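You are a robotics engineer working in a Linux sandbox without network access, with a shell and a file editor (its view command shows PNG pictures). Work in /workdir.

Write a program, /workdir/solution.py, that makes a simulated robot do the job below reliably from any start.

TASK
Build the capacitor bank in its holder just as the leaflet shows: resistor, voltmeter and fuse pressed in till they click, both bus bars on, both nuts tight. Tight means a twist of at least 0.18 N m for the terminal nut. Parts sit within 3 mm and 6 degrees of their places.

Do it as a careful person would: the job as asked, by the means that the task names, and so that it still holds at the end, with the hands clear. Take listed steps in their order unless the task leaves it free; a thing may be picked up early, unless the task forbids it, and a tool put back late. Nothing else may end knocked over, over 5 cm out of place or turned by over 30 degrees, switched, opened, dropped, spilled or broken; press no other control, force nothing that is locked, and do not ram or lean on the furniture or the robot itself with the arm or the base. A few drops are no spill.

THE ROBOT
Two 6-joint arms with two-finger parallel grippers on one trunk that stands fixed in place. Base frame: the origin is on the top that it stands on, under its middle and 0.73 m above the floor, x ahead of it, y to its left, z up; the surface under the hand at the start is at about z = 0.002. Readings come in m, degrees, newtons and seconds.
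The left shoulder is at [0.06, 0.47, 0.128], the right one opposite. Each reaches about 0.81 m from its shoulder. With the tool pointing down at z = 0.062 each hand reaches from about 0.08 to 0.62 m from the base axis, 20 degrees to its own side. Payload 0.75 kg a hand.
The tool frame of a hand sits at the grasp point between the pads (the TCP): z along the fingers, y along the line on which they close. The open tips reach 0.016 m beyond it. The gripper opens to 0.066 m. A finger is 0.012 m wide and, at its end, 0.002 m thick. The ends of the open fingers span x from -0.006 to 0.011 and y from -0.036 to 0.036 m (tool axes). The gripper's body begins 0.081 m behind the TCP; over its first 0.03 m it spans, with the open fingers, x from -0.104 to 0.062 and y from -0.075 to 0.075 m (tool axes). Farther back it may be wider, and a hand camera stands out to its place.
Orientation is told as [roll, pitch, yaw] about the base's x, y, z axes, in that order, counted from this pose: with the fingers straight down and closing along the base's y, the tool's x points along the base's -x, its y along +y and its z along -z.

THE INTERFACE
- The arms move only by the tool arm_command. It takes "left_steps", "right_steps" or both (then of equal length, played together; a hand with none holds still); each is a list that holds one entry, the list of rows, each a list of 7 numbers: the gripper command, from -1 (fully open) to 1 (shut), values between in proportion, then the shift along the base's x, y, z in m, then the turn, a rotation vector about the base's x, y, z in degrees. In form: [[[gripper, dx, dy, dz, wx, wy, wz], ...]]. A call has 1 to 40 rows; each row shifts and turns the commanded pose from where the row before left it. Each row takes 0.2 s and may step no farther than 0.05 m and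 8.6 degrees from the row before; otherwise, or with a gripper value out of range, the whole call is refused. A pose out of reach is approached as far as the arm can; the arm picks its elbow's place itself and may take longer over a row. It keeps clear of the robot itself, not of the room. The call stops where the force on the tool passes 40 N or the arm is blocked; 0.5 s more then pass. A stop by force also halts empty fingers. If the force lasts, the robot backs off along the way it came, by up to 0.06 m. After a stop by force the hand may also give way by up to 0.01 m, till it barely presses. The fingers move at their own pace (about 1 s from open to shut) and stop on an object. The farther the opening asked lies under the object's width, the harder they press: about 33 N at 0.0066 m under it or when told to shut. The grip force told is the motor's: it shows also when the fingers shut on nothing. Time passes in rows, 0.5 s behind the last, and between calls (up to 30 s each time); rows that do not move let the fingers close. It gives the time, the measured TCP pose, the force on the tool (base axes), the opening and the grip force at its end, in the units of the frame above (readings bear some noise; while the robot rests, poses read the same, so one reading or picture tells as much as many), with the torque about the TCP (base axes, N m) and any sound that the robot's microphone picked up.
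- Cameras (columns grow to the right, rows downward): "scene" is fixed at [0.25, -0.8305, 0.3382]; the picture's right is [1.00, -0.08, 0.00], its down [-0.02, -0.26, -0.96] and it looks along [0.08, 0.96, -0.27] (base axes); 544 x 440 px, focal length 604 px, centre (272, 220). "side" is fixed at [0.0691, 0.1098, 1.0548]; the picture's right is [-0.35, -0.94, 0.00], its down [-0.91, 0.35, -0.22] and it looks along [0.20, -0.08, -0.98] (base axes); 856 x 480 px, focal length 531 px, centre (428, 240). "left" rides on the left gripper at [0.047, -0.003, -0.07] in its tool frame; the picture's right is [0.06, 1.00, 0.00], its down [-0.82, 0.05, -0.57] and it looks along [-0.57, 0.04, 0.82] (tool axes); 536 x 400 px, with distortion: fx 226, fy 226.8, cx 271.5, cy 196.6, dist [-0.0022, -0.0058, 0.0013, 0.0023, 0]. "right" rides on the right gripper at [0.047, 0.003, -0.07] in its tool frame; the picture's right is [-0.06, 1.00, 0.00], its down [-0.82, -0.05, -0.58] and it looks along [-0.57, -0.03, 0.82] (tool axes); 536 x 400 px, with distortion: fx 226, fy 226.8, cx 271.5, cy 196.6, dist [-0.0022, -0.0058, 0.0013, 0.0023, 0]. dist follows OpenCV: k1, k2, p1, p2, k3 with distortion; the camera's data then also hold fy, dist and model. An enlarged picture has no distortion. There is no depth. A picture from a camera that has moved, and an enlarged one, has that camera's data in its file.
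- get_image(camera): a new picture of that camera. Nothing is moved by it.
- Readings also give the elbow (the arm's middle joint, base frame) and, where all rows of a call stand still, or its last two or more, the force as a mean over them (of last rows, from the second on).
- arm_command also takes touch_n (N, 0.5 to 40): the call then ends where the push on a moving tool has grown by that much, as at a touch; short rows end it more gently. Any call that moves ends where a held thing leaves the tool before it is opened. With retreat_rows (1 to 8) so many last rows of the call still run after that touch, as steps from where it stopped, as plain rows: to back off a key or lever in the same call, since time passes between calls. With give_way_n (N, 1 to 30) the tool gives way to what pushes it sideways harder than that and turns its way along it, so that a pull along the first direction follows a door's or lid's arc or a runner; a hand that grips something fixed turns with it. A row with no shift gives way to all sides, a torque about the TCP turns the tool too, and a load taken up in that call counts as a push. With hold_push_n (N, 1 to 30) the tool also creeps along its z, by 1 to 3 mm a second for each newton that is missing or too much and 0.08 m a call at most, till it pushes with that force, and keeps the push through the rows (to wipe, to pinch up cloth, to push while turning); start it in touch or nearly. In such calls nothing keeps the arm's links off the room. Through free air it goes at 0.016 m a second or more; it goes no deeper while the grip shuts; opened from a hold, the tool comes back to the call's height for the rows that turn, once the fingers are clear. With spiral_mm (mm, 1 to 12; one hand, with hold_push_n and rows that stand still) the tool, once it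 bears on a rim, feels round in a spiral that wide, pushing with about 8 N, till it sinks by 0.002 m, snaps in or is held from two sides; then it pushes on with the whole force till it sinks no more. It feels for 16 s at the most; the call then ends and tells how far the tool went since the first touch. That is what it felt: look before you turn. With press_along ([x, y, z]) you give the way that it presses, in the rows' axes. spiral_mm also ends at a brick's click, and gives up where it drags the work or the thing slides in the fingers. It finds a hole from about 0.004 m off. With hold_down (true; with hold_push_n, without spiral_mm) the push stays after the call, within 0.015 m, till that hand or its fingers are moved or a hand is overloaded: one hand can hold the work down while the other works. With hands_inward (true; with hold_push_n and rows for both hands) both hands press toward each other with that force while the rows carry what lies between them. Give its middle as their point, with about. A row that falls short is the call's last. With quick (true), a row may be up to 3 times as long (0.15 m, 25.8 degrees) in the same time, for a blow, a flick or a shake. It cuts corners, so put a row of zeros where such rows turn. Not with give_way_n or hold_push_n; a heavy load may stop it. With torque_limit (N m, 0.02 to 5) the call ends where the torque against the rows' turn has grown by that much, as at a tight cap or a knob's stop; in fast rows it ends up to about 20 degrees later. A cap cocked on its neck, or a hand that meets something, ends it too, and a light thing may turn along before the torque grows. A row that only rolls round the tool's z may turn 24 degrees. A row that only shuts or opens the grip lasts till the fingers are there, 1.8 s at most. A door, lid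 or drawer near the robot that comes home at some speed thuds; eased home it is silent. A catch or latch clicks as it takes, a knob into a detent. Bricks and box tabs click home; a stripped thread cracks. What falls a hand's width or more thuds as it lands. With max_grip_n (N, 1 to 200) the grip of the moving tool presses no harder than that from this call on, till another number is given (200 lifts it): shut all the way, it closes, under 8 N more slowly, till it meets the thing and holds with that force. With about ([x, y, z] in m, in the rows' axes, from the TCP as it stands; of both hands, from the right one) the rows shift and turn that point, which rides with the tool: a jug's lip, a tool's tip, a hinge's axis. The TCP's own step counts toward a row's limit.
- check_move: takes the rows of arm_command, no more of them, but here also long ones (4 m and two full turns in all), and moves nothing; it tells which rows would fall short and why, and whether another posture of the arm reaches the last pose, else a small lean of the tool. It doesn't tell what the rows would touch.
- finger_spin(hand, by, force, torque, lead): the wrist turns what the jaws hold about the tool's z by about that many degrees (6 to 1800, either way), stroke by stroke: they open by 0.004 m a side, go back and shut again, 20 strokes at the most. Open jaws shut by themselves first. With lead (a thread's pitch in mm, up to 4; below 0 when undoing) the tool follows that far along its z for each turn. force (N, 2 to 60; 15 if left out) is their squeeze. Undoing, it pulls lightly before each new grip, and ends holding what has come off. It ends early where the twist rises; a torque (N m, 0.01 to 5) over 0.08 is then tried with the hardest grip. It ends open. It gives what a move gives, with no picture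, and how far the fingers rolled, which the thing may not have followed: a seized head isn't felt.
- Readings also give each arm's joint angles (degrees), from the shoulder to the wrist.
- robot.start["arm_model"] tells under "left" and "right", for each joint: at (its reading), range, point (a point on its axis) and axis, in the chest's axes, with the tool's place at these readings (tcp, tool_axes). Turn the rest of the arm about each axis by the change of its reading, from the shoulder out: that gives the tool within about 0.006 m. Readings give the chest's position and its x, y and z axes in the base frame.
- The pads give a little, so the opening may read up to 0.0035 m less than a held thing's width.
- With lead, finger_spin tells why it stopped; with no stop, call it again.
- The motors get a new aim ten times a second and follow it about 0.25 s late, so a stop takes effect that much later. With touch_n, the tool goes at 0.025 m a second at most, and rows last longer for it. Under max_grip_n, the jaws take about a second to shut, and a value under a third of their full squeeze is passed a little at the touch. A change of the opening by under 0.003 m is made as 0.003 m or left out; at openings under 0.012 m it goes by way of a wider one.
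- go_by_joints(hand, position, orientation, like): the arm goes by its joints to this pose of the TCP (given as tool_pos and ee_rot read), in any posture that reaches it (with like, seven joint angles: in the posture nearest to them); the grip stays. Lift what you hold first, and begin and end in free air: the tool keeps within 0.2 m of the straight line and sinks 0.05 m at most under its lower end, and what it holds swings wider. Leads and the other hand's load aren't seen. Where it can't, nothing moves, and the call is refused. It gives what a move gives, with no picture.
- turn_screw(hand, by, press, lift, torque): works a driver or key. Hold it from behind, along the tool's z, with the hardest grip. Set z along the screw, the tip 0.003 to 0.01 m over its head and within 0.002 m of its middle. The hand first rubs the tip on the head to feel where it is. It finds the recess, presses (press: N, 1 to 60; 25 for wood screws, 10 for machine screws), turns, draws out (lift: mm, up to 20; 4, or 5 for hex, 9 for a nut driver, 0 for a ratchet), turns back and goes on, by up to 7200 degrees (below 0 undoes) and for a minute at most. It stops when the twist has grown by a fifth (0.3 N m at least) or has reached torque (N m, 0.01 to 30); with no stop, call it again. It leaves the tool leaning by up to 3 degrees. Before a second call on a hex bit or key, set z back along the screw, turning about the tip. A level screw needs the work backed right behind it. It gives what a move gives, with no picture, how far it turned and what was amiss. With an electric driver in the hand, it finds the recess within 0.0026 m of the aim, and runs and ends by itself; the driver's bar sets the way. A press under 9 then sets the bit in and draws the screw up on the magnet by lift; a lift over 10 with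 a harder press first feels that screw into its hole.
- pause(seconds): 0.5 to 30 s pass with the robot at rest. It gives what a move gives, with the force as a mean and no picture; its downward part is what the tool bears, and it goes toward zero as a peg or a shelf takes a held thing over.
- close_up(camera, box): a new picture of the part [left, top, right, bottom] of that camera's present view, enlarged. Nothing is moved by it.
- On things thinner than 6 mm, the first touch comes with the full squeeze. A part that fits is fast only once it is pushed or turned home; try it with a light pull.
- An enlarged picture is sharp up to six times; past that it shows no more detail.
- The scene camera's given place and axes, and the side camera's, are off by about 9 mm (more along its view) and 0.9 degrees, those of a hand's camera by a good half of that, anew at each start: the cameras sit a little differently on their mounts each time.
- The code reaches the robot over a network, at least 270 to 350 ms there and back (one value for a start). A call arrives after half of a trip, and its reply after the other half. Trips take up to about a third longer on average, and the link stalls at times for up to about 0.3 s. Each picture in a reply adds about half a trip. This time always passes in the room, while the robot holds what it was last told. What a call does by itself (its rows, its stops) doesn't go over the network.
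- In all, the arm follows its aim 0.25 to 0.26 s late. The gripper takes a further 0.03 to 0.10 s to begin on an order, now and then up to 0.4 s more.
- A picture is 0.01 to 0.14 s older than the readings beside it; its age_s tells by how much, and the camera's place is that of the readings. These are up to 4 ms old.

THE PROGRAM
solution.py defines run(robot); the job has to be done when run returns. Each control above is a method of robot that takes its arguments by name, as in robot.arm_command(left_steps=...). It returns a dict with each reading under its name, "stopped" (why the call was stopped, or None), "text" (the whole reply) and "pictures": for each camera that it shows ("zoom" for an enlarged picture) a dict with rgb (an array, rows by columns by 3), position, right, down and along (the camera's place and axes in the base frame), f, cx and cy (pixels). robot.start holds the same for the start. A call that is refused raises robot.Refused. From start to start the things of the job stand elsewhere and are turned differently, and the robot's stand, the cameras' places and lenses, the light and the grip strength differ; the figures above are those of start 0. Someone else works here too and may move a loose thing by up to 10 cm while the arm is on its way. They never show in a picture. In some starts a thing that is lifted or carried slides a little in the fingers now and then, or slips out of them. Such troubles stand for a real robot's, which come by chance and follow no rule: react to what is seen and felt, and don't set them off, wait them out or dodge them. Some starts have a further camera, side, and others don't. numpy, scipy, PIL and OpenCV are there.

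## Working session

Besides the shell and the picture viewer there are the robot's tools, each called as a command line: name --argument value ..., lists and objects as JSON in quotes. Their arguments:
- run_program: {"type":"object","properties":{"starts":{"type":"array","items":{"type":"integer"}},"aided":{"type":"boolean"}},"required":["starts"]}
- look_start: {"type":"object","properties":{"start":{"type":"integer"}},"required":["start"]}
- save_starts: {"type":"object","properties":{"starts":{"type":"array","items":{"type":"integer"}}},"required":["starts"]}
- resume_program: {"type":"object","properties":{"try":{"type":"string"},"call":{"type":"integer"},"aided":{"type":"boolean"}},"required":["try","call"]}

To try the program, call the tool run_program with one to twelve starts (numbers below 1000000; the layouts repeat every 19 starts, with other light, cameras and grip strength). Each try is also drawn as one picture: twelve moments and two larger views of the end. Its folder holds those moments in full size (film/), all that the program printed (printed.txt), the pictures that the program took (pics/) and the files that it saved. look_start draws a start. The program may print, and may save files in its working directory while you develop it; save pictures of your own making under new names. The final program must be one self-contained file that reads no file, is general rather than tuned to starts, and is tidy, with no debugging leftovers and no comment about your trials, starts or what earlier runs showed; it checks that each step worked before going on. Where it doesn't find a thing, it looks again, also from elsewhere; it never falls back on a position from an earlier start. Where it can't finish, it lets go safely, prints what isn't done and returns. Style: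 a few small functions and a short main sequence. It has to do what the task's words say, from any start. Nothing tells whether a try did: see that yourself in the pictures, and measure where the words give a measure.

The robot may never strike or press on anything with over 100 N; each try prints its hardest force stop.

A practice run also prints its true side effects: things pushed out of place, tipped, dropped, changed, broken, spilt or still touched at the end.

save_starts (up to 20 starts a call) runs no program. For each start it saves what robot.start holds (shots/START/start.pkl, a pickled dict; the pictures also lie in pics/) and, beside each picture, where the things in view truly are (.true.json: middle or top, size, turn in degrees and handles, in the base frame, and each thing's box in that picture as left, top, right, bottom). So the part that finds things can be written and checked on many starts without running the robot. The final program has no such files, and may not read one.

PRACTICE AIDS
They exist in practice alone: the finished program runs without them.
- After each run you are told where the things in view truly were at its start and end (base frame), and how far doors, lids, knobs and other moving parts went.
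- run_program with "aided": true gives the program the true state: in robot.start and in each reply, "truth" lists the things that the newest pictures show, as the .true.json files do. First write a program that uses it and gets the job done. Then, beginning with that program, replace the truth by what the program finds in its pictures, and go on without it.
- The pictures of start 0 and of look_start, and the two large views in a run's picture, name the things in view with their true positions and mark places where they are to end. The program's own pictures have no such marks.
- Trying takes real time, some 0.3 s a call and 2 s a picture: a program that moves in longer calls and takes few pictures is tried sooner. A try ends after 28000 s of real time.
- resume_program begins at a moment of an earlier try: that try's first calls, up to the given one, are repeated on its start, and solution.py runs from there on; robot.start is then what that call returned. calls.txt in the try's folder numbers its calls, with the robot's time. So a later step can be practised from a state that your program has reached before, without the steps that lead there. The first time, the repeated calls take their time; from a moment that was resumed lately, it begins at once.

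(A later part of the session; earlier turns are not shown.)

```bash
cd /workdir; cat src/s0_geometry.py src/s1_shapes.py src/s2_fit.py
```

```text
import collections
import contextlib
import itertools

import cv2
import numpy as np
from scipy.optimize import least_squares
from scipy.spatial import ConvexHull
from scipy.spatial.transform import Rotation

MM = 0.001
DEG = np.pi / 180


# ---------------------------------------------------------------- poses (4 x 4 matrices, or stacks of them)

def pose(shift=(0, 0, 0), turn=(0, 0, 0)):
    """The pose with this shift (m) and this rotation vector (rad)."""
    T = np.eye(4)
    T[:3, :3] = cv2.Rodrigues(np.array(turn, float))[0]
    T[:3, 3] = shift
    return T


def spin(axis, degrees):
    """The turn about the axis "x", "y" or "z"."""
    angle = np.asarray(degrees) * DEG
    i, j = {"x": (1, 2), "y": (2, 0), "z": (0, 1)}[axis]
    T = np.tile(np.eye(4), angle.shape + (1, 1))
    T[..., i, i] = T[..., j, j] = np.cos(angle)
    T[..., j, i], T[..., i, j] = np.sin(angle), -np.sin(angle)
    return T


def flat(x, y, z, yaw):
    return pose((x, y, z)) @ spin("z", yaw)


def raised(T, height):
    return pose((0, 0, height)) @ T


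def inv(T):
    out = np.array(T)
    out[..., :3, :3] = T[..., :3, :3].swapaxes(-1, -2)
    out[..., :3, 3:] = -out[..., :3, :3] @ T[..., :3, 3:]
    return out


def carry(T, points):
    points = np.asarray(points)
    return points @ T[..., :3, :3].swapaxes(-1, -2) + (T[..., :3, 3] if points.ndim == 1 else T[..., None, :3, 3])


def twist(T):
    """Shift and rotation vector of a pose, as six numbers."""
    return np.concatenate([T[..., :3, 3], Rotation.from_matrix(T[..., :3, :3]).as_rotvec()], -1)


def heading(direction):
    return np.arctan2(direction[..., 1], direction[..., 0]) / DEG


def wrapped(degrees):
    return (degrees + 180) % 360 - 180


def norm(v):
    return np.linalg.norm(v, axis=-1)


def lattice(low, high, spacing):
    axes = [np.linspace(a, b, int(np.ceil((b - a) / spacing)) + 1) for a, b in zip(low, high)]
    return np.array(list(itertools.product(*axes)))


# ---------------------------------------------------------------- shapes: painted convex solids

PAINTS = {
    "plate": (200, 200, 198), "rim": (235, 235, 233), "wall": (140, 140, 138), "black": (50, 50, 54),
    "red": (200, 55, 52), "brass": (205, 165, 60), "blue": (35, 60, 165), "green": (60, 160, 90),
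    "yellow": (205, 180, 45), "orange": (205, 100, 45), "copper": (200, 125, 65), "white": (220, 220, 222),
    "lid": (65, 65, 68), "key": (165, 170, 180), "glass": (85, 80, 75), "hole": (50, 35, 20),
    "boss": (205, 165, 60), "finger": (45, 43, 42), "any": (175, 185, 180),
}
SHEENS = {"brass": (255, 255, 250), "boss": (255, 255, 250), "copper": (120, 50, 25), "blue": (130, 160, 210)}


def box(x, y, z, bevel=0):
    """Corners of a box with these ranges and bevelled edges."""
    corners = np.array(list(itertools.product(x, y, z)), float)
    inward = np.sign(corners.mean(0) - corners) * bevel
    return np.vstack([corners + inward * (1 - keep) for keep in np.eye(3)])


def lathe(profile, at=(0, 0), angles=np.arange(0, 360, 10)):
    """Corners of an upright round solid with this profile of (radius, height)."""
    return np.array([(at[0] + r * np.cos(a), at[1] + r * np.sin(a), z) for r, z in profile for a in angles * DEG])


def disc(radius, z, at=(0, 0)):
    return lathe([(radius, z - 0.05), (radius, z)], at)


class Shape:
    """Solids, given as (paint, corners in mm), with points along their edges. "any" only hides things."""

    def __init__(self, solids, spacing=1.5):
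        self.solids, edges = [], []
        for paint, corners in solids:
            corners = np.unique(corners.round(6), axis=0) * MM
            hull = ConvexHull(corners)
            normals = hull.equations[:, :3]
            self.solids.append((paint, corners[hull.vertices], np.unique(hull.equations.round(7), axis=0)))
            for i, k in itertools.product(range(len(normals)), range(3)):
                j = hull.neighbors[i, k]
                if paint != "any" and i < j and normals[i] @ normals[j] < 0.9999:
                    a, b = corners[np.delete(hull.simplices[i], k)]
                    count = int(norm(b - a) / (spacing * MM) + 0.7)
                    for t in (np.arange(count) + 0.5) / max(count, 1):
                        edges.append(np.r_[a + t * (b - a), (b - a) / norm(b - a), normals[i], normals[j],
                                           len(self.solids) - 1])
        self.edges = np.array(edges).reshape(-1, 13)
        self.corners = np.vstack([corners for _, corners, _ in self.solids])
        self.blocks = [((c.max(0) + c.min(0)) / 2, np.ptp(c, axis=0) / 2, len(c) > 30) for _, c, _ in self.solids
                       if np.ptp(c[:, 2]) > 1.5 * MM]


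def socket(x, length, width):
    """The four walls of a socket in the holder's front row."""
    ranges = [((x - length, x + length), sorted((FRONT_ROW + s * width, FRONT_ROW + s * (width - 3.2))))
              for s in (-1, 1)]
    ranges += [(sorted((x + s * length, x + s * (length - 3.2))), (FRONT_ROW - width, FRONT_ROW + width))
               for s in (-1, 1)]
    return [("black", box(xs, ys, (0, 6.7))) for xs, ys in ranges]


def holder_shape():
    solids = [("plate", box((-155, 155), (-82, 38.1), (-5, 0), 1))] + socket(-85, 28.6, 11.1) + socket(0, 27.6, 16.6)
    solids += [("black", lathe([(12.8, 0), (12.8, 11.8)], (85, FRONT_ROW))), ("any", disc(11, 11.9, (85, FRONT_ROW)))]
    for x in RINGS:
        solids += [("wall", lathe([(24.7, 0), (24.7, 14)], (x, 0))), ("rim", disc(24.7, 14.05, (x, 0))),
                   ("wall", disc(21.6, 14.1, (x, 0))), ("any", box((x - 6, x + 6), (-25, -20), (0, 14.2)))]
    for paint, at in POSTS.items():
        solids += [(paint, lathe([(10.5, 0), (8.8, 63.3)], at)),
                   ("brass", lathe([(3.2, 63.3), (3.2, 73.5), (2.2, 75)], at))]
    return Shape(solids, 2)


def can_shape():
    solids = [("blue", lathe([(18.65, 0), (20, 1.5), (20, 60)])), ("lid", disc(18, 60.15)),
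              ("key", box((-3.7, 3.7), (-26, -19), (0, 14.6))), ("any", box((-7.5, 7.5), (-20.3, -18), (14.6, 58)))]
    for paint, at in (("white", (0, -10)), ("red", (0, 10))):
        solids += [(paint, lathe([(7.05, 60), (7.05, 61.25)], at)), ("any", lathe([(5, 60), (5, 63), (2.6, 70.5)], at))]
    return Shape(solids)


def bar_shape(paint):
    solids = [(paint, box((-119, 119), (-7.5, 7.5), (0, 3))), (paint, box((-41, -13), (-6, 6), (3, 27), 1))]
    for x in range(-108, 109, 54):
        solids += [("copper", disc(6.5, 3.1, (x, 0))), ("any", disc(4, 3.2, (x, 0)))]
    return Shape(solids)


def finger_shape(opening, halo=0):
    """Both fingers in the tool's frame; with a halo (mm) they only hide what is behind them."""
    solids = []
    for side in (-1, 1):
        tip = box((-1.6 - halo, 8.2 + halo), (-halo / 2, 1.9 + halo), (16.7 + halo,) * 2)
        root = box((-19.3 - halo, 18.6 + halo), (4.8 - halo / 2, 23.7 + halo), (-34.3, -34.3))
        for paint, corners in (("any" if halo else "finger", np.vstack([tip, root])),
                               ("any", np.vstack([root, box((-32, 32), (9, 32), (-62, -45))]))):
            solids.append((paint, (corners + (0, opening / 2, 0)) * (1, side, 1)))
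    return Shape(solids)


FRONT_ROW, RINGS, POSTS = -58, (-81, -27, 27, 81), {"black": (-135, -10), "red": (135, 10)}
PLATE_TOP = 0.01
LETTERING = ((-18.5, -11.5), (-9, -3), (1.2, 12.2), (14.6, 18.3))
HOLDER = holder_shape()
SHAPES = {
    "resistor": Shape([("green", box((-25, 25), (-7.6, 7.6), (0, 22), 1.15))]
                      + [("any", box(word, (-2.2, 2.2), (22, 22.05))) for word in LETTERING], 1),
    "voltmeter": Shape([("yellow", box((-24, 24), (-13.05, 13.05), (0, 24.15), 1.2)),
                        ("glass", box((-18.5, 18.5), (-2.7, 9.65), (24, 24.6)))], 1),
    "fuse": Shape([("orange", lathe([(9, 12.5), (9, 30.5), (7.5, 32)])),
                   ("brass", lathe([(7.5, 0), (8.7, 1.2), (8.7, 12.5)]))], 1),
    "can": can_shape(),
    "black bar": bar_shape("black"),
    "red bar": bar_shape("red"),
    "nut": Shape([("brass", lathe([(12.9, 5), (13.85, 6.2), (13.85, 16.6), (12.9, 18)])), ("hole", disc(3.2, 18.05)),
                  ("boss", lathe([(8.1, 0), (8.7, 0.6), (8.7, 5)])), ("hole", disc(3.2, 0))], 1),
}


# ---------------------------------------------------------------- fitting shapes to pictures

def features(rgb):
    """Two hue components and a weak brightness: shading and colour casts change them little."""
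    r, g, b = np.moveaxis(np.asarray(rgb, np.float32), -1, 0)
    total = r + g + b + 24
    return np.stack([(r - g) / total, ((r + g) / 2 - b) / total, 0.2 * np.log(total)], -1)


def sample(image, pixels):
    grid = np.asarray(pixels, np.float32).reshape(len(pixels), -1, 2)
    return cv2.remap(image, grid, None, cv2.INTER_LINEAR, borderMode=cv2.BORDER_REPLICATE)


def doubled(x, y):
    """A direction as its double angle, so that opposite ones count the same."""
    return np.stack([x * x - y * y, 2 * x * y], -1)


def sharp_edges(rgb):
    """The direction across each sharp edge, whatever its colours; soft shadows give next to nothing."""
    fine, coarse = (cv2.GaussianBlur(rgb.astype(np.float32), (0, 0), sigma) for sigma in (1, 5))
    (fine_y, fine_x), (coarse_y, coarse_x) = (np.gradient(a, axis=(0, 1)) for a in (fine, coarse))
    steep, slow = (fine_x ** 2 + fine_y ** 2).sum(-1), (coarse_x ** 2 + coarse_y ** 2).sum(-1)
    return doubled(fine_x, fine_y).sum(2) * ((1 - 1.8 * slow / (steep + 1)).clip(0) / (steep + 25))[..., None]


class View:
    """An undistorted picture and the pose of its camera."""

    def __init__(self, picture, camera):
        self.rgb, self.camera = picture["rgb"], camera
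        self.f, self.centre = picture["f"], np.array([picture["cx"], picture["cy"]])
        self.size = np.array(self.rgb.shape[1::-1])
        self.features = features(cv2.GaussianBlur(self.rgb.astype(np.float32), (0, 0), 0.8))
        self.edges = sharp_edges(self.rgb)

    def project(self, points):
        local = carry(inv(self.camera), points)
        return self.f * local[..., :2] / np.maximum(local[..., 2:], 1e-3) + self.centre - PIXEL

    def rays(self, pixels):
        pixels = np.atleast_2d(pixels)
        return np.c_[(pixels + PIXEL - self.centre) / self.f, np.ones(len(pixels))] @ self.camera[:3, :3].T

    def on_level(self, pixels, z):
        rays = self.rays(pixels)
        return self.camera[:3, 3] + rays * (z - self.camera[2, 3]) / np.minimum(rays[:, 2:], -1e-3)

    def inside(self, pixels, margin=2):
        return np.all((pixels >= margin) & (pixels < self.size - margin - 1), axis=-1)

    def scale(self, point):
        """Pixels to the metre at this point."""
        return self.f / max(carry(inv(self.camera), point)[2], 0.08)

    def cast(self, pixels, scene):
        """Paint, depth and index in the scene of what each pixel should show ("" and -1: the ground)."""
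        paints = np.full(len(pixels), "", "U8")
        depths, owners = np.full(len(pixels), np.inf), np.full(len(pixels), -1)
        rays = self.rays(pixels)
        for owner, (shape, T) in enumerate(scene):
            eye, local = carry(inv(T), self.camera[:3, 3]), rays @ T[:3, :3]
            to_camera = inv(self.camera) @ T
            for paint, corners, planes in shape.solids:
                seen = carry(to_camera, corners)
                near = np.arange(len(pixels))
                if seen[:, 2].min() > 1e-3:
                    outline = self.f * seen[:, :2] / seen[:, 2:] + self.centre
                    near = np.flatnonzero(np.all((pixels > outline.min(0) - 2) & (pixels < outline.max(0) + 2), 1))
                if len(near):
                    slope = local[near] @ planes[:, :3].T
                    t = -(planes[:, :3] @ eye + planes[:, 3]) / np.where(slope == 0, 1e-12, slope)
                    enter, leave = np.where(slope < 0, t, 0).max(1), np.where(slope < 0, np.inf, t).min(1)
                    hit = (enter < leave) & (enter < depths[near])
                    paints[near[hit]], depths[near[hit]], owners[near[hit]] = paint, enter[hit], owner
        return paints, depths, owners


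PIXEL, GENERIC = 0.5, 0.3
PAINT_FEATURES = {paint: features(rgb) for paint, rgb in PAINTS.items()}
PAINT_LOOKS = {paint: features([rgb, SHEENS.get(paint, rgb)]) for paint, rgb in PAINTS.items()}


def edge_normals(view, T, points, tangents):
    pixels = view.project(carry(T, points))
    along = view.project(carry(T, points + 1e-4 * tangents)) - pixels
    return pixels, along[:, ::-1] * (1, -1) / np.maximum(norm(along), 1e-9)[:, None]


def outline(view, shape, T, others, most=700):
    """The shape's edge points that part two paints in this view: points, tangents, inner and outer paint."""
    sight = shape.edges[:, :3] - carry(inv(T), view.camera[:3, 3])
    edges = shape.edges[(sight * shape.edges[:, 6:9]).sum(1) * (sight * shape.edges[:, 9:12]).sum(1) < 0]
    edges = edges[view.inside(view.project(carry(T, edges[:, :3])), 4)]
    edges = edges[::len(edges) // (2 * most) + 1]
    points, tangents = edges[:, :3], edges[:, 3:6]
    pixels, normals = edge_normals(view, T, points, tangents)
    outward = view.project(carry(T, points + 1e-4 * (edges[:, 6:9] + edges[:, 9:12]))) - pixels
    sign = np.sign((outward * normals).sum(1))[:, None]
    probes = np.vstack([pixels + step * sign * normals for step in (-2.5, -0.4, 0.4, 2.5)])
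    paints, depths, _ = (a.reshape(4, -1) for a in view.cast(probes, [(shape, T)] + others))
    own = np.array([shape.solids[int(i)][0] for i in edges[:, 12]], "U8")
    depth = carry(inv(view.camera) @ T, points)[:, 2]
    keep = ((paints[0] == own) & (paints[1] == own) & (paints[2] != own) & (paints[2] == paints[3])
            & (paints[2] != "any") & (depths[1] > depth - 0.006) & (depths[2] > depth - 0.001))
    return points[keep], (tangents * sign)[keep], own[keep], paints[2][keep]


def find_edges(view, T, edges, reach):
    """Where the expected step of colour lies across each edge point: offset (px), strength, pixels, normals."""
    points, tangents, inner, outer = edges
    pixels, normals = edge_normals(view, T, points, tangents)
    steps = np.arange(-int(reach) - 2, int(reach) + 3)
    probes = pixels[:, None] + steps[:, None] * normals[:, None]
    profile = sample(view.features, probes)
    change = profile[:, :-2] - profile[:, 2:]
    behind = np.array([PAINT_FEATURES.get(paint, seen) for paint, seen in zip(outer, profile[:, -1])])
    looks = np.array([PAINT_LOOKS[paint] for paint in inner])
    wanted = looks - behind[:, None]
    wanted[np.isin(inner, ("black", "finger")) & (outer == ""), :, 2] = -0.15
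    scores = np.einsum("nsk,nlk->lns", change, wanted / np.maximum(norm(wanted), 0.05)[..., None] ** 2)
    score = np.maximum(scores[0], scores[1] * np.exp(-(norm(profile[:, :-2] - looks[:, 1:]) / 0.15) ** 2))
    sharp = (sample(view.edges, probes[:, 1:-1]) * doubled(*normals.T)[:, None]).sum(-1)
    score = np.maximum(score, GENERIC * sharp)
    peaks = (score[:, 1:-1] >= score[:, :-2]) & (score[:, 1:-1] >= score[:, 2:])
    ranked = np.where(peaks, np.minimum(score[:, 1:-1], 0.5), 0) * np.exp(-0.7 * (steps[2:-2] / reach) ** 2)
    best, rows = ranked.argmax(1) + 1, np.arange(len(points))
    a, b, c = (score[rows, best + k] for k in (-1, 0, 1))
    offset = steps[best + 1] + np.clip(0.5 * (a - c) / np.minimum(a - 2 * b + c, -1e-6), -0.5, 0.5)
    return offset, np.clip((b - 0.06) / 0.12, 0, 1) * (ranked.max(1) > 0), pixels, normals


def seek(view, shape, T, plane, reach, degrees, others):
    """T slid and turned within this plane (its x and y) to where its outline lies best along sharp edges."""
    points, tangents, _, _ = outline(view, shape, T, others, 100)
    if not len(points):
        return T
    step = max(1.2 * MM, reach / 8)
    lever = norm(carry(inv(plane) @ T, points)[:, :2]).max()
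    turns = spin("z", np.linspace(-degrees, degrees, min(2 * int(degrees * DEG * lever / step) + 3, 61)))
    shifts = np.array([pose(shift) for shift in lattice((-reach, -reach, 0), (reach, reach, 0), step)])
    guesses = (plane @ shifts[:, None] @ turns @ inv(plane) @ T).reshape(-1, 4, 4)
    edges = cv2.GaussianBlur(view.edges, (0, 0), max(0.55 * step * view.scale(T[:3, 3]), 1))
    wanted = doubled(*edge_normals(view, T, points, tangents)[1].T)
    return guesses[(sample(edges, view.project(carry(guesses, points))) * wanted).sum((1, 2)).argmax()]


def locate(view, shape, T, plane, reach, degrees, spread, others):
    """The better of the fits from T itself and from the best place around it: its pose and found share."""
    near = fit([view], shape, T, spread, 0.004, others)[:2]
    if near[1] > 0.9:
        return near
    far = fit([view], shape, seek(view, shape, T, plane, reach, degrees, others), spread, 0.003, others)[:2]
    return far if far[1] > near[1] + 0.03 else near


def fit(views, shape, T, spread, reach, others=(), prior=None):
    """Move a shape onto its edges in the views, searching up to reach (m) away.

    spread: how far (3 x m, 3 x rad, in its own axes) it may lie from the prior pose.
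    Returns the pose, the share of its outline that was found, and the information matrix.
    """
    prior, stiffness = T if prior is None else prior, np.diag(1 / np.square(spread))
    scales = [view.scale(T[:3, 3]) for view in views]
    for stage, shrink in enumerate((1, 0.7, 0.45, 0.25, 0.12, 0, 0)):
        if stage in (0, 2, 5):
            outlines = [outline(view, shape, T, list(others)) for view in views]
        found = []
        for view, edges, scale in zip(views, outlines, scales):
            if len(edges[0]):
                span = np.clip(reach * scale * shrink, 3, 60)
                offset, strength, pixels, normals = find_edges(view, T, edges, span)
                found.append((view, edges[0], pixels + offset[:, None] * normals, normals, strength, span))
        if not found:
            return T, 0.0, np.zeros((6, 6))
        for _ in range(3):
            error = twist(inv(prior) @ T)
            information, pull, share = np.zeros((6, 6)), -stiffness @ error, []
            for view, points, targets, normals, strength, span in found:
                miss = ((targets - view.project(carry(T, points))) * normals).sum(1)
                weight = strength / (1 + (miss / (0.3 * span)) ** 2) ** 2 / (span * 0.7) ** 2
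                slopes = edge_slopes(view, T, points, normals)
                information += slopes.T @ (weight[:, None] * slopes)
                pull += slopes.T @ (weight * miss)
                share.append(strength * (np.abs(miss) < 1.5))
            step = np.linalg.solve(information + stiffness, pull)
            T = T @ pose(step[:3], step[3:])
    return T, float(np.concatenate(share).mean()), information


def edge_slopes(view, T, points, normals):
    """How each edge point moves across its edge (px) with a small motion of the shape in its own axes."""
    to_camera = inv(view.camera) @ T
    local = carry(to_camera, points)
    across = np.c_[normals, -(normals * local[:, :2]).sum(1) / local[:, 2]] * (view.f / local[:, 2:])
    across = across @ to_camera[:3, :3]
    return np.c_[across, np.cross(points, across)]
```

```bash
cd /workdir; cat src/s3_kinematics.py src/s4_arm.py src/s5_calibration.py
```

```text
# ---------------------------------------------------------------- the arms' joints (degrees)

LINKS = [("z", (0, 0, 0)), ("y", (0, 0, 0)), ("y", (0.06, 0, 0.3)), ("z", (0, 0, 0.3)), ("y", (0, 0, 0)),
         ("z", (0, 0, 0.1997))]
LINK_POSES = [pose(shift) for _, shift in LINKS]
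WAIST_RANGES = {"left": (-75, 100), "right": (-100, 75)}
OTHER_RANGES = [(-95, 66), (31, 146), (-110, 110), (8, 122), (-165, 165)]


def link_frames(shoulder, joints):
    frames = [pose(shoulder)]
    for k, (axis, _) in enumerate(LINKS):
        frames.append(frames[-1] @ LINK_POSES[k] @ spin(axis, joints[..., k]))
    return frames[1:]


def tool_at(shoulder, joints):
    return link_frames(shoulder, joints)[-1]


def joints_for(shoulder, tool):
    """The joint angles, elbow up, that put the tool there; out of reach the elbow comes out straight."""
    wrist = tool[..., :3, 3] - LINKS[5][1][2] * tool[..., :3, 2] - shoulder
    (offset, _, rise), fore = LINKS[2][1], LINKS[3][1][2]
    upper, crook = np.hypot(offset, rise), np.arctan2(offset, rise)
    bend = np.arccos(np.clip((norm(wrist) ** 2 - upper ** 2 - fore ** 2) / (2 * upper * fore), -1, 1))
    lean = np.arctan2(norm(wrist[..., :2]), wrist[..., 2]) - np.arctan2(np.sin(bend), upper / fore + np.cos(bend))
    waist, lift, elbow = heading(wrist), (lean - crook) / DEG, (bend + crook) / DEG
    R = spin("y", -lift - elbow) @ spin("z", -waist) @ tool
    return np.stack([waist, lift, elbow, heading(R[..., 2]), np.arccos(np.clip(R[..., 2, 2], -1, 1)) / DEG,
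                     heading(R[..., 2, :] * (-1, 1, 1, 1))], -1)


def lag_range(joints):
    """How far the aim of each joint lies from its reading: the sag, less and plus the friction."""
    lift, fore = joints[1] * DEG, (joints[1] + joints[2]) * DEG
    hand = tool_at(np.zeros(3), np.r_[0, joints[1:]])[0, 2]
    sag = -np.array([0, 0.83 * np.sin(lift + 0.2) + 0.66 * np.sin(fore) + 0.26 * hand,
                     0.45 * np.sin(fore) + 0.18 * hand, 0, 0, 0])
    friction = np.array([0.1, 0.1 + 0.45 * abs(sag[1]), 0.27, 0.12, 0.16, 0.1])
    return sag - friction, sag + friction


# ---------------------------------------------------------------- an arm with its gripper and camera

DOWN = np.diag([-1.0, 1, -1, 1])
FULL_OPENING = 0.066


class Trouble(Exception):
    """A step that could not be done."""


def camera_pose(picture):
    axes = Rotation.from_matrix(np.array([picture["right"], picture["down"], picture["along"]]).T)
    return pose(picture["position"], axes.as_rotvec())


class Arm:
    """Poses and joint angles are the true ones, as far as the calibration (offsets, mount) knows them."""

    def __init__(self, robot, name):
        self.robot, self.name = robot, name
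        self.shoulder = carry(pose(robot.start["chest position"]), robot.start["arm_model"][name]["point"][1])
        self.lens = robot.start["pictures"][name]
        self.offsets, self.grip, self.clicks = np.zeros(6), -1.0, 0
        self.take(robot.start)
        self.mount = inv(self.tool) @ camera_pose(self.lens)

    def take(self, reply, aim=None):
        """Note the readings of a reply. Without a known aim, the joints are taken to rest at their sag."""
        turn = Rotation.from_euler("xyz", reply[self.name + "_ee_rot"], degrees=True).as_rotvec()
        self.read = joints_for(self.shoulder, pose(reply[self.name + "_tool_pos"], turn) @ DOWN)
        self.opening, self.reply = reply[self.name + "_grip_width"], reply
        self.aim = self.read + np.mean(lag_range(self.read), 0) if aim is None else aim
        self.clicks += reply["text"].count("snap") - reply["text"].count("pop")

    @property
    def limits(self):
        return np.array([WAIST_RANGES[self.name]] + OTHER_RANGES).T + self.offsets

    def margins(self, joints):
        return np.minimum(joints - self.limits[0], self.limits[1] - joints)

    @property
    def joints(self):
        return self.read + self.offsets

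    @property
    def tool(self):
        return tool_at(self.shoulder, self.joints)

    def command(self, aims, rest, **options):
        """Lead the joints' aim through these angles, then stand still for some rows."""
        poses = tool_at(self.shoulder, np.vstack([self.aim] + list(aims) + [aims[-1]] * rest))
        rows = np.c_[np.full(len(poses) - 1, self.grip), np.diff(poses[:, :3, 3], axis=0),
                     twist(poses[1:] @ inv(poses[:-1]))[:, 3:] / DEG]
        for first in range(0, len(rows), 40):
            reply = self.robot.arm_command(**{self.name + "_steps": [rows[first:first + 40].tolist()]}, **options)
            if reply["stopped"] or "out of reach" in reply["text"]:
                return self.take(reply)
        self.take(reply, aims[-1])

    def follow(self, path, rest=2, pace=0.04):
        """Move through these joint angles in free air, leading each joint by its sag and friction."""
        here, lag, aims = self.joints, self.aim - self.read, []
        for goal in np.clip(path, *self.limits):
            steps = np.linspace(here, goal, 9)
            poses = tool_at(self.shoulder, steps)
            moves = twist(inv(poses[:-1]) @ poses[1:])
            rows = int(8 * max(norm(moves[:, :3]).max() / pace, norm(moves[:, 3:]).max() / (7 * DEG))) + 1
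            for joints in np.linspace(here, goal, rows + 1)[1:]:
                lag = np.clip(lag + (goal - here) / rows, *lag_range(joints))
                aims.append(joints - self.offsets + lag)
            here = goal
        self.command(aims, rest)
        self.aim = self.read + np.clip(self.aim - self.read, *lag_range(self.read))
        if self.reply["stopped"]:
            raise Trouble(f"the {self.name} hand was stopped on its way")

    def correction(self, joints, target, points):
        """The change of elbow and wrist that brings these points of the tool to where the target pose has them.

        Waist and shoulder stay, since they start with a jerk.
        """
        def miss(angles):
            tool = tool_at(self.shoulder, angles)
            gaps = (carry(tool, points) - carry(target, points)) * (1, 1, 0.5) / np.sqrt(len(points))
            return np.r_[gaps.ravel() / MM, 0.3 * twist(inv(target) @ tool)[3:] / DEG]

        error = miss(joints)
        slopes = np.array([(miss(joints + 0.1 * step) - error) / 0.1 for step in np.eye(6)[2:]]).T
        return np.r_[0, 0, np.linalg.lstsq(slopes, -error, rcond=None)[0]]

    def poised(self, target, points, height):
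        """The joint angles this high over the target from which elbow and wrist alone can reach it."""
        joints = self.reachable(target)
        for _ in range(2):
            joints = joints + self.correction(joints, raised(target, height), points)
        return joints

    def relax(self, joints=slice(None)):
        """Take the load off these joints, so that they rest in the middle of their friction."""
        aim = self.aim.copy()
        aim[joints] = (self.read + np.mean(lag_range(self.read), 0))[joints]
        self.command([aim], 0)

    def trim(self, target, points):
        """A short step toward the target; returns by how much the points stayed higher than meant."""
        step = 0.85 * self.correction(self.joints, target, points)
        meant = carry(tool_at(self.shoulder, self.joints + step), points)[:, 2].mean()
        self.command(np.linspace(self.aim, self.aim + step, int(abs(step).max() / 0.8) + 2)[1:], 1)
        return carry(self.tool, points)[:, 2].mean() - meant

    def miss(self, target, points):
        """How far these points of the tool lie beside (at most) and over (in the mean) their places."""
        gaps = carry(self.tool, points) - carry(target, points)
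        return norm(gaps[:, :2]).max(), gaps[:, 2].mean()

    def roll(self, angle, pace, rest=1, **options):
        """Turn the last joint alone, by this many degrees a row."""
        step = np.eye(6)[5] * (angle - self.joints[5])
        self.command(np.linspace(self.aim, self.aim + step, int(abs(step[5]) / pace) + 2)[1:], rest, **options)

    def open_to(self, opening):
        """Choose the opening for the next moves."""
        self.grip = float(np.clip(1 - 2 * opening / FULL_OPENING, -1, 1))
        return opening

    def set_opening(self, opening):
        self.open_to(opening)
        self.command([self.aim], 1)

    def view(self, points=None):
        """A picture, enlarged around these points of the room if any are given."""
        size = np.array(self.lens["rgb"].shape[1::-1])
        middle, scale = size / 2, 1.0
        if points is not None:
            local = carry(inv(self.tool @ self.mount), points)
            pixels = self.lens["f"] * local[:, :2] / np.maximum(local[:, 2:], 0.02) + (self.lens["cx"], self.lens["cy"])
            low, high = np.clip([pixels.min(0), pixels.max(0)], 0, size)
            scale = np.clip(((high - low + 16) / size).max(), 0.2, 1)
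            middle = np.clip((low + high) / 2, scale * size / 2, size - scale * size / 2)
        corners = np.r_[middle - scale * size / 2, middle + scale * size / 2].round().astype(int)
        reply = self.robot.close_up(camera=self.name, box=corners.tolist())
        return View(reply["pictures"]["zoom"], self.tool @ self.mount)

    def fingers(self):
        return finger_shape(self.opening / MM, 1.5), self.tool

    def reachable(self, tool):
        """Joint angles for this pose, leaning the tool about its grasp point as far as the reach demands."""
        outward = tool[:3, 3] - self.shoulder
        axis = np.cross(tool[:3, 2], outward)
        for lean in np.arange(0, 60, 0.5):
            turn = pose(turn=axis / norm(axis) * lean * DEG)
            joints = joints_for(self.shoulder, pose(tool[:3, 3]) @ turn @ pose(-tool[:3, 3]) @ tool)
            if joints[2] >= self.limits[0, 2] and joints[4] <= self.limits[1, 4]:
                break
        return joints.clip(*self.limits)


# ---------------------------------------------------------------- finding the holder and calibrating the arms on it

def aimed(arm, point, distance, outward=0, sideways=0, roll=0):
    """The joint angles from which the hand's camera sees the point, with the tool leaning and rolled so."""
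    bearing = flat(*point, heading(point - arm.shoulder))
    return arm.reachable(bearing @ spin("y", -outward) @ spin("x", sideways) @ spin("z", roll) @ DOWN
                         @ pose((-0.02, 0, -distance)))


PARKING = np.array([0.26, 0, 0.17])


def is_parked(arm):
    return norm(arm.tool[:3, 3] - arm.shoulder - PARKING) < 0.05


def park(arm):
    """Take the hand up and out of the other one's way."""
    if not is_parked(arm):
        arm.follow([arm.reachable(raised(arm.tool, max(0.2 - arm.tool[2, 3], 0))),
                    arm.reachable(pose(arm.shoulder + PARKING) @ DOWN)], 0)


def from_above(view, height, step):
    """The view laid out on a level: its features, which cells it sees, and the cells' places."""
    xs, ys = np.arange(-0.06, 0.66, step), np.arange(-0.62, 0.62, step)
    places = np.stack(np.broadcast_arrays(xs[:, None], ys[None], height), -1)
    pixels = view.project(places)
    return sample(view.features, pixels), view.inside(pixels).astype(np.float32), places


def find_holder(view, others):
    """The holder's pose and found share, from where the pattern of its plate and sockets matches best."""
    def contrast(light, seen):
        fine, coarse = (cv2.GaussianBlur(light * seen, (0, 0), s) / (cv2.GaussianBlur(seen, (0, 0), s) + 1e-3)
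                        for s in (1.5, 7))
        return np.tanh((fine - coarse) / 0.06) * seen

    colours, seen, places = from_above(view, PLATE_TOP, 2 * MM)
    picture, guesses = contrast(colours[..., 2], seen), []
    cells = np.stack(np.meshgrid(*[np.arange(-180, 181, 2)] * 2, 0, indexing="ij"), -1)[:, :, 0]
    for yaw in range(-130, -49, 4):
        x, y, _ = np.moveaxis(carry(spin("z", -yaw), cells), -1, 0)
        pattern = np.where((abs(x) < 155) & (y > -82) & (y < 38), 0.12, 0).astype(np.float32)
        pattern[np.hypot(x - 85, y - FRONT_ROW) < 13] = -0.12
        for middle, length, width in ((-85, 29, 11.5), (0, 28, 17)):
            pattern[abs(np.maximum(abs(x - middle) - length, abs(y - FRONT_ROW) - width) + 2.5) < 2.5] = -0.12
        pattern = contrast(pattern, np.ones_like(pattern))
        match = cv2.filter2D(picture, -1, pattern / np.sum(pattern ** 2), borderType=cv2.BORDER_CONSTANT)
        guesses.append((match.max(), *places.reshape(-1, 3)[match.argmax()], yaw))
    return max((fit_holder(view, flat(*guess[1:]), others) for guess in sorted(guesses)[-4:]), key=lambda f: f[1])


def fit_holder(view, guess, others):
    spread = [0.03] * 3 + [0.1] * 3
    return fit([view], HOLDER, fit([view], HOLDER, guess, spread, 0.015, others)[0], spread, 0.005, others)


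def sighting(view, T, information):
    """A fitted pose as the camera saw it, and the matrix that scales its errors to their spread."""
    spread = np.linalg.inv(information + 0.01 * np.eye(6)) + np.diag(np.repeat([0.2 * MM, 0.12 * DEG], 3) ** 2)
    return inv(view.camera) @ T, np.linalg.cholesky(np.linalg.inv(spread)).T


def adjust(arms, told, holder, sightings):
    """Set the arms' joint offsets and camera mounts to what explains the sightings; returns the holder's pose."""
    spread = np.r_[np.tile([1.2, 0.8, 0.8, 2.5, 1.2, 3] + [4 * MM] * 3 + [0.4 * DEG] * 3, 2), 0.05, 0.05, 10]

    def apply(x):
        for arm, mount, own in zip(arms, told, (x * spread)[:24].reshape(2, 12)):
            arm.offsets, arm.mount = own[:6], pose(own[6:9], own[9:]) @ mount
        dx, dy, turn = (x * spread)[24:]
        return flat(holder[0, 3] + dx, holder[1, 3] + dy, PLATE_TOP, heading(holder[:, 0]) + turn)

    def errors(x):
        place, misses = apply(x), []
        for arm, read, seen, scale in sightings:
            chain = np.eye(4) if read is None else inv(place) @ tool_at(arm.shoulder, read + arm.offsets)
            misses.append(scale @ twist(chain @ arm.mount @ seen))
        return np.concatenate(misses + [x])

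    return apply(least_squares(errors, np.zeros(27), loss="soft_l1", f_scale=2, max_nfev=30).x)


def calibrate(arms):
    """Show the holder to each hand's camera from many sides; returns the holder's pose."""
    told, sightings, holder = [arm.mount for arm in arms], [], None
    looks = [(30, 0.24, 10, 0, 60), (30, 0.18, 10, 0, 140), (80, 0.17, 0, 0, 90), (70, 0.17, 15, 25, 30),
             (-30, 0.18, 35, 0, -20), (60, 0.16, 10, -25, -80), (50, 0.15, 5, 0, -140), (110, 0.15, 0, 0, -60),
             (60, 0.26, 40, 0, 0)]
    for arm in arms:
        views, side = [], np.sign(arm.shoulder[1])
        for y, x in itertools.product((0.03, 0.15), (0.35, 0.25, 0.45)):
            if holder is None:
                arm.follow([aimed(arm, np.array([x, side * y, 0]), 0.28, 10, 0, side * 55)])
                found, share, _ = find_holder(arm.view(), [arm.fingers()])
                holder = found if share > 0.5 else None
        if holder is None:
            raise Trouble("the holder was not found")
        for along, distance, outward, sideways, roll in looks:
            point = carry(holder, (-side * along * MM, -0.025, 0))
            arm.follow([aimed(arm, point, distance, outward, side * sideways, side * roll)])
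            views.append(view := arm.view())
            found, share, information = fit_holder(view, holder, [arm.fingers()])
            if share < 0.6:
                found, share, information = find_holder(view, [arm.fingers()])
            if share >= 0.6:
                sightings.append((arm, arm.read, *sighting(view, found, information)))
                holder = adjust(arms, told, holder, sightings)
        if sum(seen[0] is arm for seen in sightings) < 5:
            raise Trouble("the holder could not be seen well enough")
        for view in views:
            view.camera = arm.mount
        found, share, information = fit(views, finger_shape(arm.opening / MM), np.eye(4),
                                        [2 * MM] * 3 + [0.2 * DEG] * 3, 0.005)
        if share > 0.6:
            sightings.append((arm, None, *sighting(views[0], found, information)))
            holder = adjust(arms, told, holder, sightings)
        park(arm)
    return holder
```

```bash
cd /workdir; cat src/s6_bench.py src/s7_planner.py
```

```text
# ---------------------------------------------------------------- the parts, their places and what stands in the way

PAD_TIP = np.array([3.3, 0, 16.7]) * MM
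LEAFLET_FOOT = 0.515
ROUND = range(0, 360, 15)
UPRIGHT, ON_SIDE, UPSIDE_DOWN, OTHER_SIDE = spin("x", (0, 90, 180, 270))
ON_END, ABOUT_FACE = spin("y", 90), spin("z", 180)


class Kind:
    """A kind of part. Lengths are given in mm.

    pinches: (point, frame whose y is the closing line, width); passes: how far the fingertips may pass the point;
    places: (x, y, z, yaw) in the holder; entry: how deep it goes into or onto its place; flips: motions after which
    it looks much the same; rests: how it is laid out on a table; tumbles: how else it may lie after a fall.
    """

    def __init__(self, name, pinches, passes, places, entry, flips, rests, tumbles, any_yaw=False, pad=PAD_TIP):
        self.name, self.shape, self.entry, self.any_yaw = name, SHAPES[name], entry * MM, any_yaw
        self.places = [flat(x * MM, y * MM, z * MM, yaw) for x, y, z, yaw in places]
        self.all_rests = [raised(rest, -carry(rest, self.shape.corners)[:, 2].min()) for rest in rests + tumbles]
        self.rests = self.all_rests[:len(rests)]
        options = [(pose(np.array(point) * MM) @ frame @ spin("y", pitch) @ DOWN @ pose((0, 0, depth * MM) - pad),
                    width * MM, 1 - depth / max(passes))
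                   for (point, frame, width), pitch, depth in itertools.product(pinches, range(-180, 180, 10), passes)]
        self.grasps, self.widths, self.shallow = map(np.array, zip(*options))
        low, high = self.shape.corners.min(0), self.shape.corners.max(0)
        self.middle, self.size = (low + high) / 2, high - low
        self.bounds, self.foot = lattice(low, high, 0.03), lattice(low, high * (1, 1, 0) + low * (0, 0, 1), 0.3)
        self.surround = lattice(low - 0.008, high + 0.008, 0.1)
        self.lookalikes = pose(self.middle * (1, 0, 1)) @ np.array([UPRIGHT, *flips]) @ pose(-self.middle * (1, 0, 1))
        self.paint, self.is_long = self.shape.solids[0][0], self.size[0] > 0.1
        self.level = 0.004 if self.is_long else carry(self.rests[-1], self.middle)[2] + 0.003


def from_the_top(tools):
    """Whether a hand comes from above and closes along the level."""
    return (tools[..., 2, 2] < -0.48) & (np.abs(tools[..., 2, 1]) < 0.2)


def around(point, widths, frame=UPRIGHT):
    return [(point, frame @ spin("z", yaw), width) for yaw, width in widths.items()]


def bar_kind(name, place):
    pinches = around((-27, 0, 16), {0: 12, 90: 28, 180: 12, 270: 28})
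    flips = [pose((x * MM, 0, 0)) @ turn for x in (0, -54, 54) for turn in (UPRIGHT, ABOUT_FACE)][1:]
    return Kind(name, pinches, (7, 3), [place], 11.7, flips, [UPRIGHT], [ON_SIDE, OTHER_SIDE])


KINDS = {kind.name: kind for kind in [
    Kind("resistor", around((0, 0, 14.5), {0: 15, 90: 50, 180: 15, 270: 50})
         + around((0, 0, 11), {0: 22, 180: 22}, ON_SIDE), (0.5, 3, 5), [(-85, FRONT_ROW, 0, 0)], 6.7,
         [spin(axis, 180) for axis in "xyz"], [UPRIGHT, ON_SIDE], [ON_END]),
    Kind("voltmeter", around((0, 0, 15), {0: 26, 90: 48, 180: 26, 270: 48})
         + around((0, 0, 12.3), {0: 24.5, 180: 24.5}, ON_SIDE), (3, 5.5), [(0, FRONT_ROW, 0, 0)], 6.7,
         [ABOUT_FACE], [UPRIGHT], [ON_SIDE, UPSIDE_DOWN, OTHER_SIDE, ON_END]),
    Kind("fuse", around((0, 0, 21), dict.fromkeys(ROUND, 18)), (2.5, 6), [(85, FRONT_ROW, 0, 0)], 11.8,
         [UPSIDE_DOWN], [UPRIGHT, ON_SIDE], [], any_yaw=True),
    Kind("can", around((0, 0, 42), dict.fromkeys(ROUND, 40)), (8,), [(x, 0, 0, 0) for x in RINGS], 14,
         spin("z", range(10, 360, 10)), [UPRIGHT], [ON_SIDE]),
    bar_kind("black bar", (-27, -10, 63.3, 0)),
    bar_kind("red bar", (27, 10, 63.3, 180)),
    Kind("nut", around((0, 0, 11.5), dict.fromkeys(ROUND, 27.5)), (6,), [(*at, 66.3, 0) for at in POSTS.values()],
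         8.7, [], [UPRIGHT], [ON_SIDE, UPSIDE_DOWN], any_yaw=True, pad=PAD_TIP * (0, 1, 1)),
]}


def levelled(T):
    """The pose, turned about its origin so that one of its axes is upright, if that axis nearly is."""
    axis = np.abs(T[2, :3]).argmax()
    turn = np.cross(T[:3, axis] * np.sign(T[2, axis]), (0, 0, 1))
    return pose(T[:3, 3]) @ pose(turn=turn * (norm(turn) < 8 * DEG)) @ pose(-T[:3, 3]) @ T


class Part:
    """pose: where it last stood; held: its pose in the tool's frame, while in a hand; place: the one it fills."""

    def __init__(self, kind, T):
        self.kind, self.pose, self.held, self.place = kind, T, None, None
        self.is_touched = False

    @property
    def middle(self):
        return carry(self.pose, self.kind.middle)

    @property
    def bottom(self):
        return carry(self.pose, self.kind.shape.corners)[:, 2].min()


def hand_points(opening):
    """Points on the fingers, then on the gripper's rail, camera, bracket and wrist, in the tool's frame."""
    finger = [(x, y, 16.7 - back) for back in (0, 8, 17, 27, 39, 51)
              for x in (-3 - 0.45 * back, 3.3, 9.6 + 0.32 * back) for y in (0, 2.5 + 0.42 * back)]
    finger = np.array(finger) * MM + (0, opening / 2, 0)
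    return np.vstack([finger, finger * (1, -1, 1), HAND_BODY])


HAND_BODY = np.vstack([lattice((-24, -75, -68), (24, 75, -68), 30), lattice((42, -10, -64), (55, 10, -64), 20),
                       lattice((63, -10, -76), (63, 10, -76), 20), lattice((-96, -24, -86), (-56, 24, -86), 25),
                       lattice((-106, -24, -106), (-106, 24, -106), 25),
                       lathe([(52, z) for z in range(-110, -281, -34)], angles=np.arange(0, 360, 30))]) * MM


def distances(points, block):
    """How far the points lie outside a block: (pose, half size, whether it is round about its z)."""
    T, half, is_round = block
    over = np.abs(carry(inv(T), points)) - half
    if is_round:
        over = np.stack([norm(over[..., :2] + half[:2]) - half[0], over[..., 2]], -1)
    return norm(np.maximum(over, 0)) + np.minimum(over.max(-1), 0)


def slab(foot, low, high):
    """The room of a leaflet whose foot runs along y at this x and which leans back."""
    middle = pose((foot, (low + high) / 2, 0)) @ spin("y", 28) @ pose((0.1, 0, 0.1))
    return middle, np.array([0.1, (high - low) / 2, 0.21]), False


class Bench:
    """What is known of the table: the holder, the parts, and the room that belongs to other things.

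    lost: where a part was last seen; is_upset: a part may have fallen; mishaps: poses of the tool that went wrong.
    """

    def __init__(self, arms, holder):
        self.arms, self.holder, self.parts = arms, holder, []
        self.lost, self.is_upset, self.mishaps, self.failed_looks = None, False, [], []

    def missing(self):
        return [kind for kind in KINDS.values() if sum(part.kind is kind for part in self.parts) < len(kind.places)]

    def loose(self, kind):
        return [part for part in self.parts if part.kind is kind and part.place is None]

    def forget(self, part):
        self.parts = [other for other in self.parts if other is not part]
        self.lost = part.middle

    def note(self, kind, T):
        self.parts.append(Part(kind, T))
        self.lost = self.lost if self.missing() else None
        return self.parts[-1]

    def is_own(self, points):
        """Whether these points lie on the stretch of the table that belongs to this job."""
        return np.abs(points[..., 1] - self.holder[1, 3] - 0.04) < 0.41

    def floor(self, point):
        """The height of the table or of the holder's plate under this point."""
        x, y, _ = carry(inv(self.holder), point) / MM
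        return PLATE_TOP if abs(x) < 155 and -82 < y < 38 else MM

    def scene(self, without=None):
        return [(HOLDER, self.holder)] + [(p.kind.shape, p.pose) for p in self.parts if p is not without]

    def obstacles(self, without=None):
        y, low, high = self.holder[1, 3], -0.8, 0.8
        for depth, beside, _ in (point for part in self.parts for point in carry(part.pose, part.kind.bounds)):
            if depth > LEAFLET_FOOT + 0.015 and abs(beside - y) > 0.15:
                low, high = (low, min(high, beside - 0.04)) if beside > y else (max(low, beside + 0.04), high)
        fixed = [slab(LEAFLET_FOOT, low, high), slab(0.39, y + 0.42, 1), slab(LEAFLET_FOOT, -1, y - 0.38),
                 (pose((0.3, y + 0.75, 0)), np.array([0.3, 0.25, 0.1]), False),
                 (pose((0.4, y - 0.63, 0)), np.array([0.2, 0.25, 0.04]), False),
                 (np.eye(4), np.array([0.055, 0.055, 1]), True)]
        fixed += [(pose((0.06, side * 0.47, 0)), np.array([0.095, 0.095, 0.17]), True) for side in (-1, 1)]
        return fixed + [(T @ pose(middle), half, is_round) for shape, T in self.scene(without)
                        for middle, half, is_round in shape.blocks]

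    def free_places(self, kind):
        taken = [part.place for part in self.parts if part.kind is kind]
        return {k: self.holder @ T for k, T in enumerate(kind.places) if k not in taken}

    def entered_place(self, part):
        """The free place in or on which the part already stands, if any."""
        kind = part.kind
        for k, goal in self.free_places(kind).items():
            off = twist(inv(goal) @ part.pose)
            tilt = np.arccos(min(goal[:3, 2] @ part.pose[:3, 2], 1)) if kind.any_yaw else norm(off[3:])
            if norm(off[:2]) < 0.005 and abs(off[2]) < kind.entry + 0.004 and tilt < 10 * DEG:
                return k


def clearance(points, obstacles, floor=-1.0, most=0.04):
    """The least distance of each set of points (last but one axis) from the obstacles that rise above the floor."""
    least = np.full(points.shape[:-1], most)
    cloud = points.reshape(-1, 3)
    low, high = cloud.min(0), cloud.max(0)
    for block in obstacles:
        T, half, _ = block
        extent = np.abs(T[:3, :3]) @ half
        if T[2, 3] + extent[2] > floor + MM and np.all(np.abs(T[:3, 3] - (low + high) / 2) < extent + (high - low) / 2 + most):
            near = np.all(np.abs(points - T[:3, 3]) < extent + most, axis=-1)
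            least[near] = np.minimum(least[near], distances(points[near], block))
    return least.min(-1)


# ---------------------------------------------------------------- choosing arms, grasps and stops on the way

def approach_opening(width):
    return np.minimum(width + 0.016, FULL_OPENING)


def grasp_costs(bench, kind, T, floor, obstacles, fitting):
    """For each arm and grasp, how awkward it is to hold a part at this pose; fitting: it is being put in its place."""
    arms, tools = bench.arms, T @ kind.grasps
    lean = np.arccos(np.clip(-tools[:, 2, 2], -1, 1)) / DEG
    costs = np.full((len(arms), len(tools)), np.inf)
    usable = from_the_top(tools) & (lean < (3 if fitting and kind.name == "nut" else 90))
    for width in np.unique(kind.widths[usable]):
        chosen = np.flatnonzero(usable & (kind.widths == width))
        points = carry(tools[chosen], hand_points(width + 0.008 if fitting else approach_opening(width)))
        heights = points[..., 2] - floor
        cost = 5 * np.exp(-clearance(points, obstacles, floor) / (4 * MM)) + 0.5 * kind.shallow[chosen]
        cost += (lean[chosen] / (25 if fitting else 45)) ** 2 + 0.3 * (width > 0.045)
        cost += (2 + 2 * fitting) * (kind.is_long and width > 0.02)
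        cost += np.exp((1.5 * MM - heights.min(1).clip(-0.01)) / (0.5 * MM))
        cost += np.exp((0.012 - heights[:, -len(HAND_BODY):].min(1)) / 0.005)
        for mishap in bench.mishaps:
            cost += 0.6 * np.exp(-norm(twist(inv(mishap) @ tools[chosen]) / np.repeat((0.03, 25 * DEG), 3)) ** 2)
        for own, arm in zip(costs, arms):
            joints = joints_for(arm.shoulder, raised(tools[chosen], 0.025))
            margins = arm.margins(joints) / (2.5, 5, 7, 8, 4, 8)
            margins[:, 4] = np.minimum(margins[:, 4], (joints[:, 4] - 20) / 10)
            own[chosen] = 3 * (fitting and kind.name == "nut") * (joints[:, 5] > -30)
            own[chosen] += np.where(margins.min(1) > 0.4, cost + 2 * np.exp(-margins.clip(0)).sum(1), np.inf)
    return costs


def stops(bench, part, obstacles):
    """Roomy poses on the table between the arms at which a part can be set down to be taken anew."""
    kind, mat_edge = part.kind, bench.holder[0, 3] - 0.166
    rests = kind.all_rests[:2] if part.pose[2, 2] < 0.5 else kind.rests[:1]
    for x, y in itertools.product((0.15, 0.245), (-0.1, 0, 0.1)):
        spots = lattice((x - 0.03, y - 0.04, 0), (x + 0.03, y + 0.04, 0), 0.011)
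        dislike = 0.2 * norm(spots - (x, y, 0)) + 0.02 * (np.abs(spots[:, 0] - mat_edge) < 0.02)
        for turned in resting(kind, (0, 0, MM), np.arange(0, 360, 30), rests):
            room = clearance(spots[:, None] + carry(turned, kind.bounds), obstacles, 0.002, 0.03)
            best = np.argmax(room - dislike)
            if room[best] > 0.01:
                yield pose(spots[best]) @ turned


STOP_COST = 1.5
Move = collections.namedtuple("Move", "cost part arm grasp width goal place")


def plan(bench, part):
    """The first move of the easiest way to bring the part to a free place; place is None for a stop on the table."""
    kind, obstacles, entered = part.kind, bench.obstacles(part), bench.entered_place(part)
    goals = [(T @ spin("z", yaw), k) for k, T in bench.free_places(kind).items()
             for yaw in (ROUND if kind.any_yaw else [0])]
    if entered is not None:
        goals = [min(goals, key=lambda goal: (goal[1] != entered, norm(twist(inv(goal[0]) @ part.pose)[3:])))]
    taking = grasp_costs(bench, kind, part.pose, part.bottom, obstacles, False)
    totals = np.array([grasp_costs(bench, kind, T, T[2, 3] + 0.0067 * (kind.name != "nut"), obstacles, True)
                       for T, _ in goals])
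    if entered is None and (taking + totals).min() > STOP_COST + 1:
        places = list(stops(bench, part, obstacles))
        costs = np.array([grasp_costs(bench, kind, T, 0, obstacles, False) for T in places]).reshape(-1, *taking.shape)
        direct = onward = totals.min(0)
        for _ in range(4):
            via = costs + (costs + onward).min((1, 2), keepdims=True) + STOP_COST
            onward = np.minimum(direct, via.min(0, initial=np.inf))
        goals, totals = goals + [(T, None) for T in places], np.concatenate([totals, via])
    totals = totals + taking
    goal, arm, grasp = np.unravel_index(totals.argmin(), totals.shape)
    return Move(totals.min(), part, bench.arms[arm], kind.grasps[grasp], kind.widths[grasp], *goals[goal])
```

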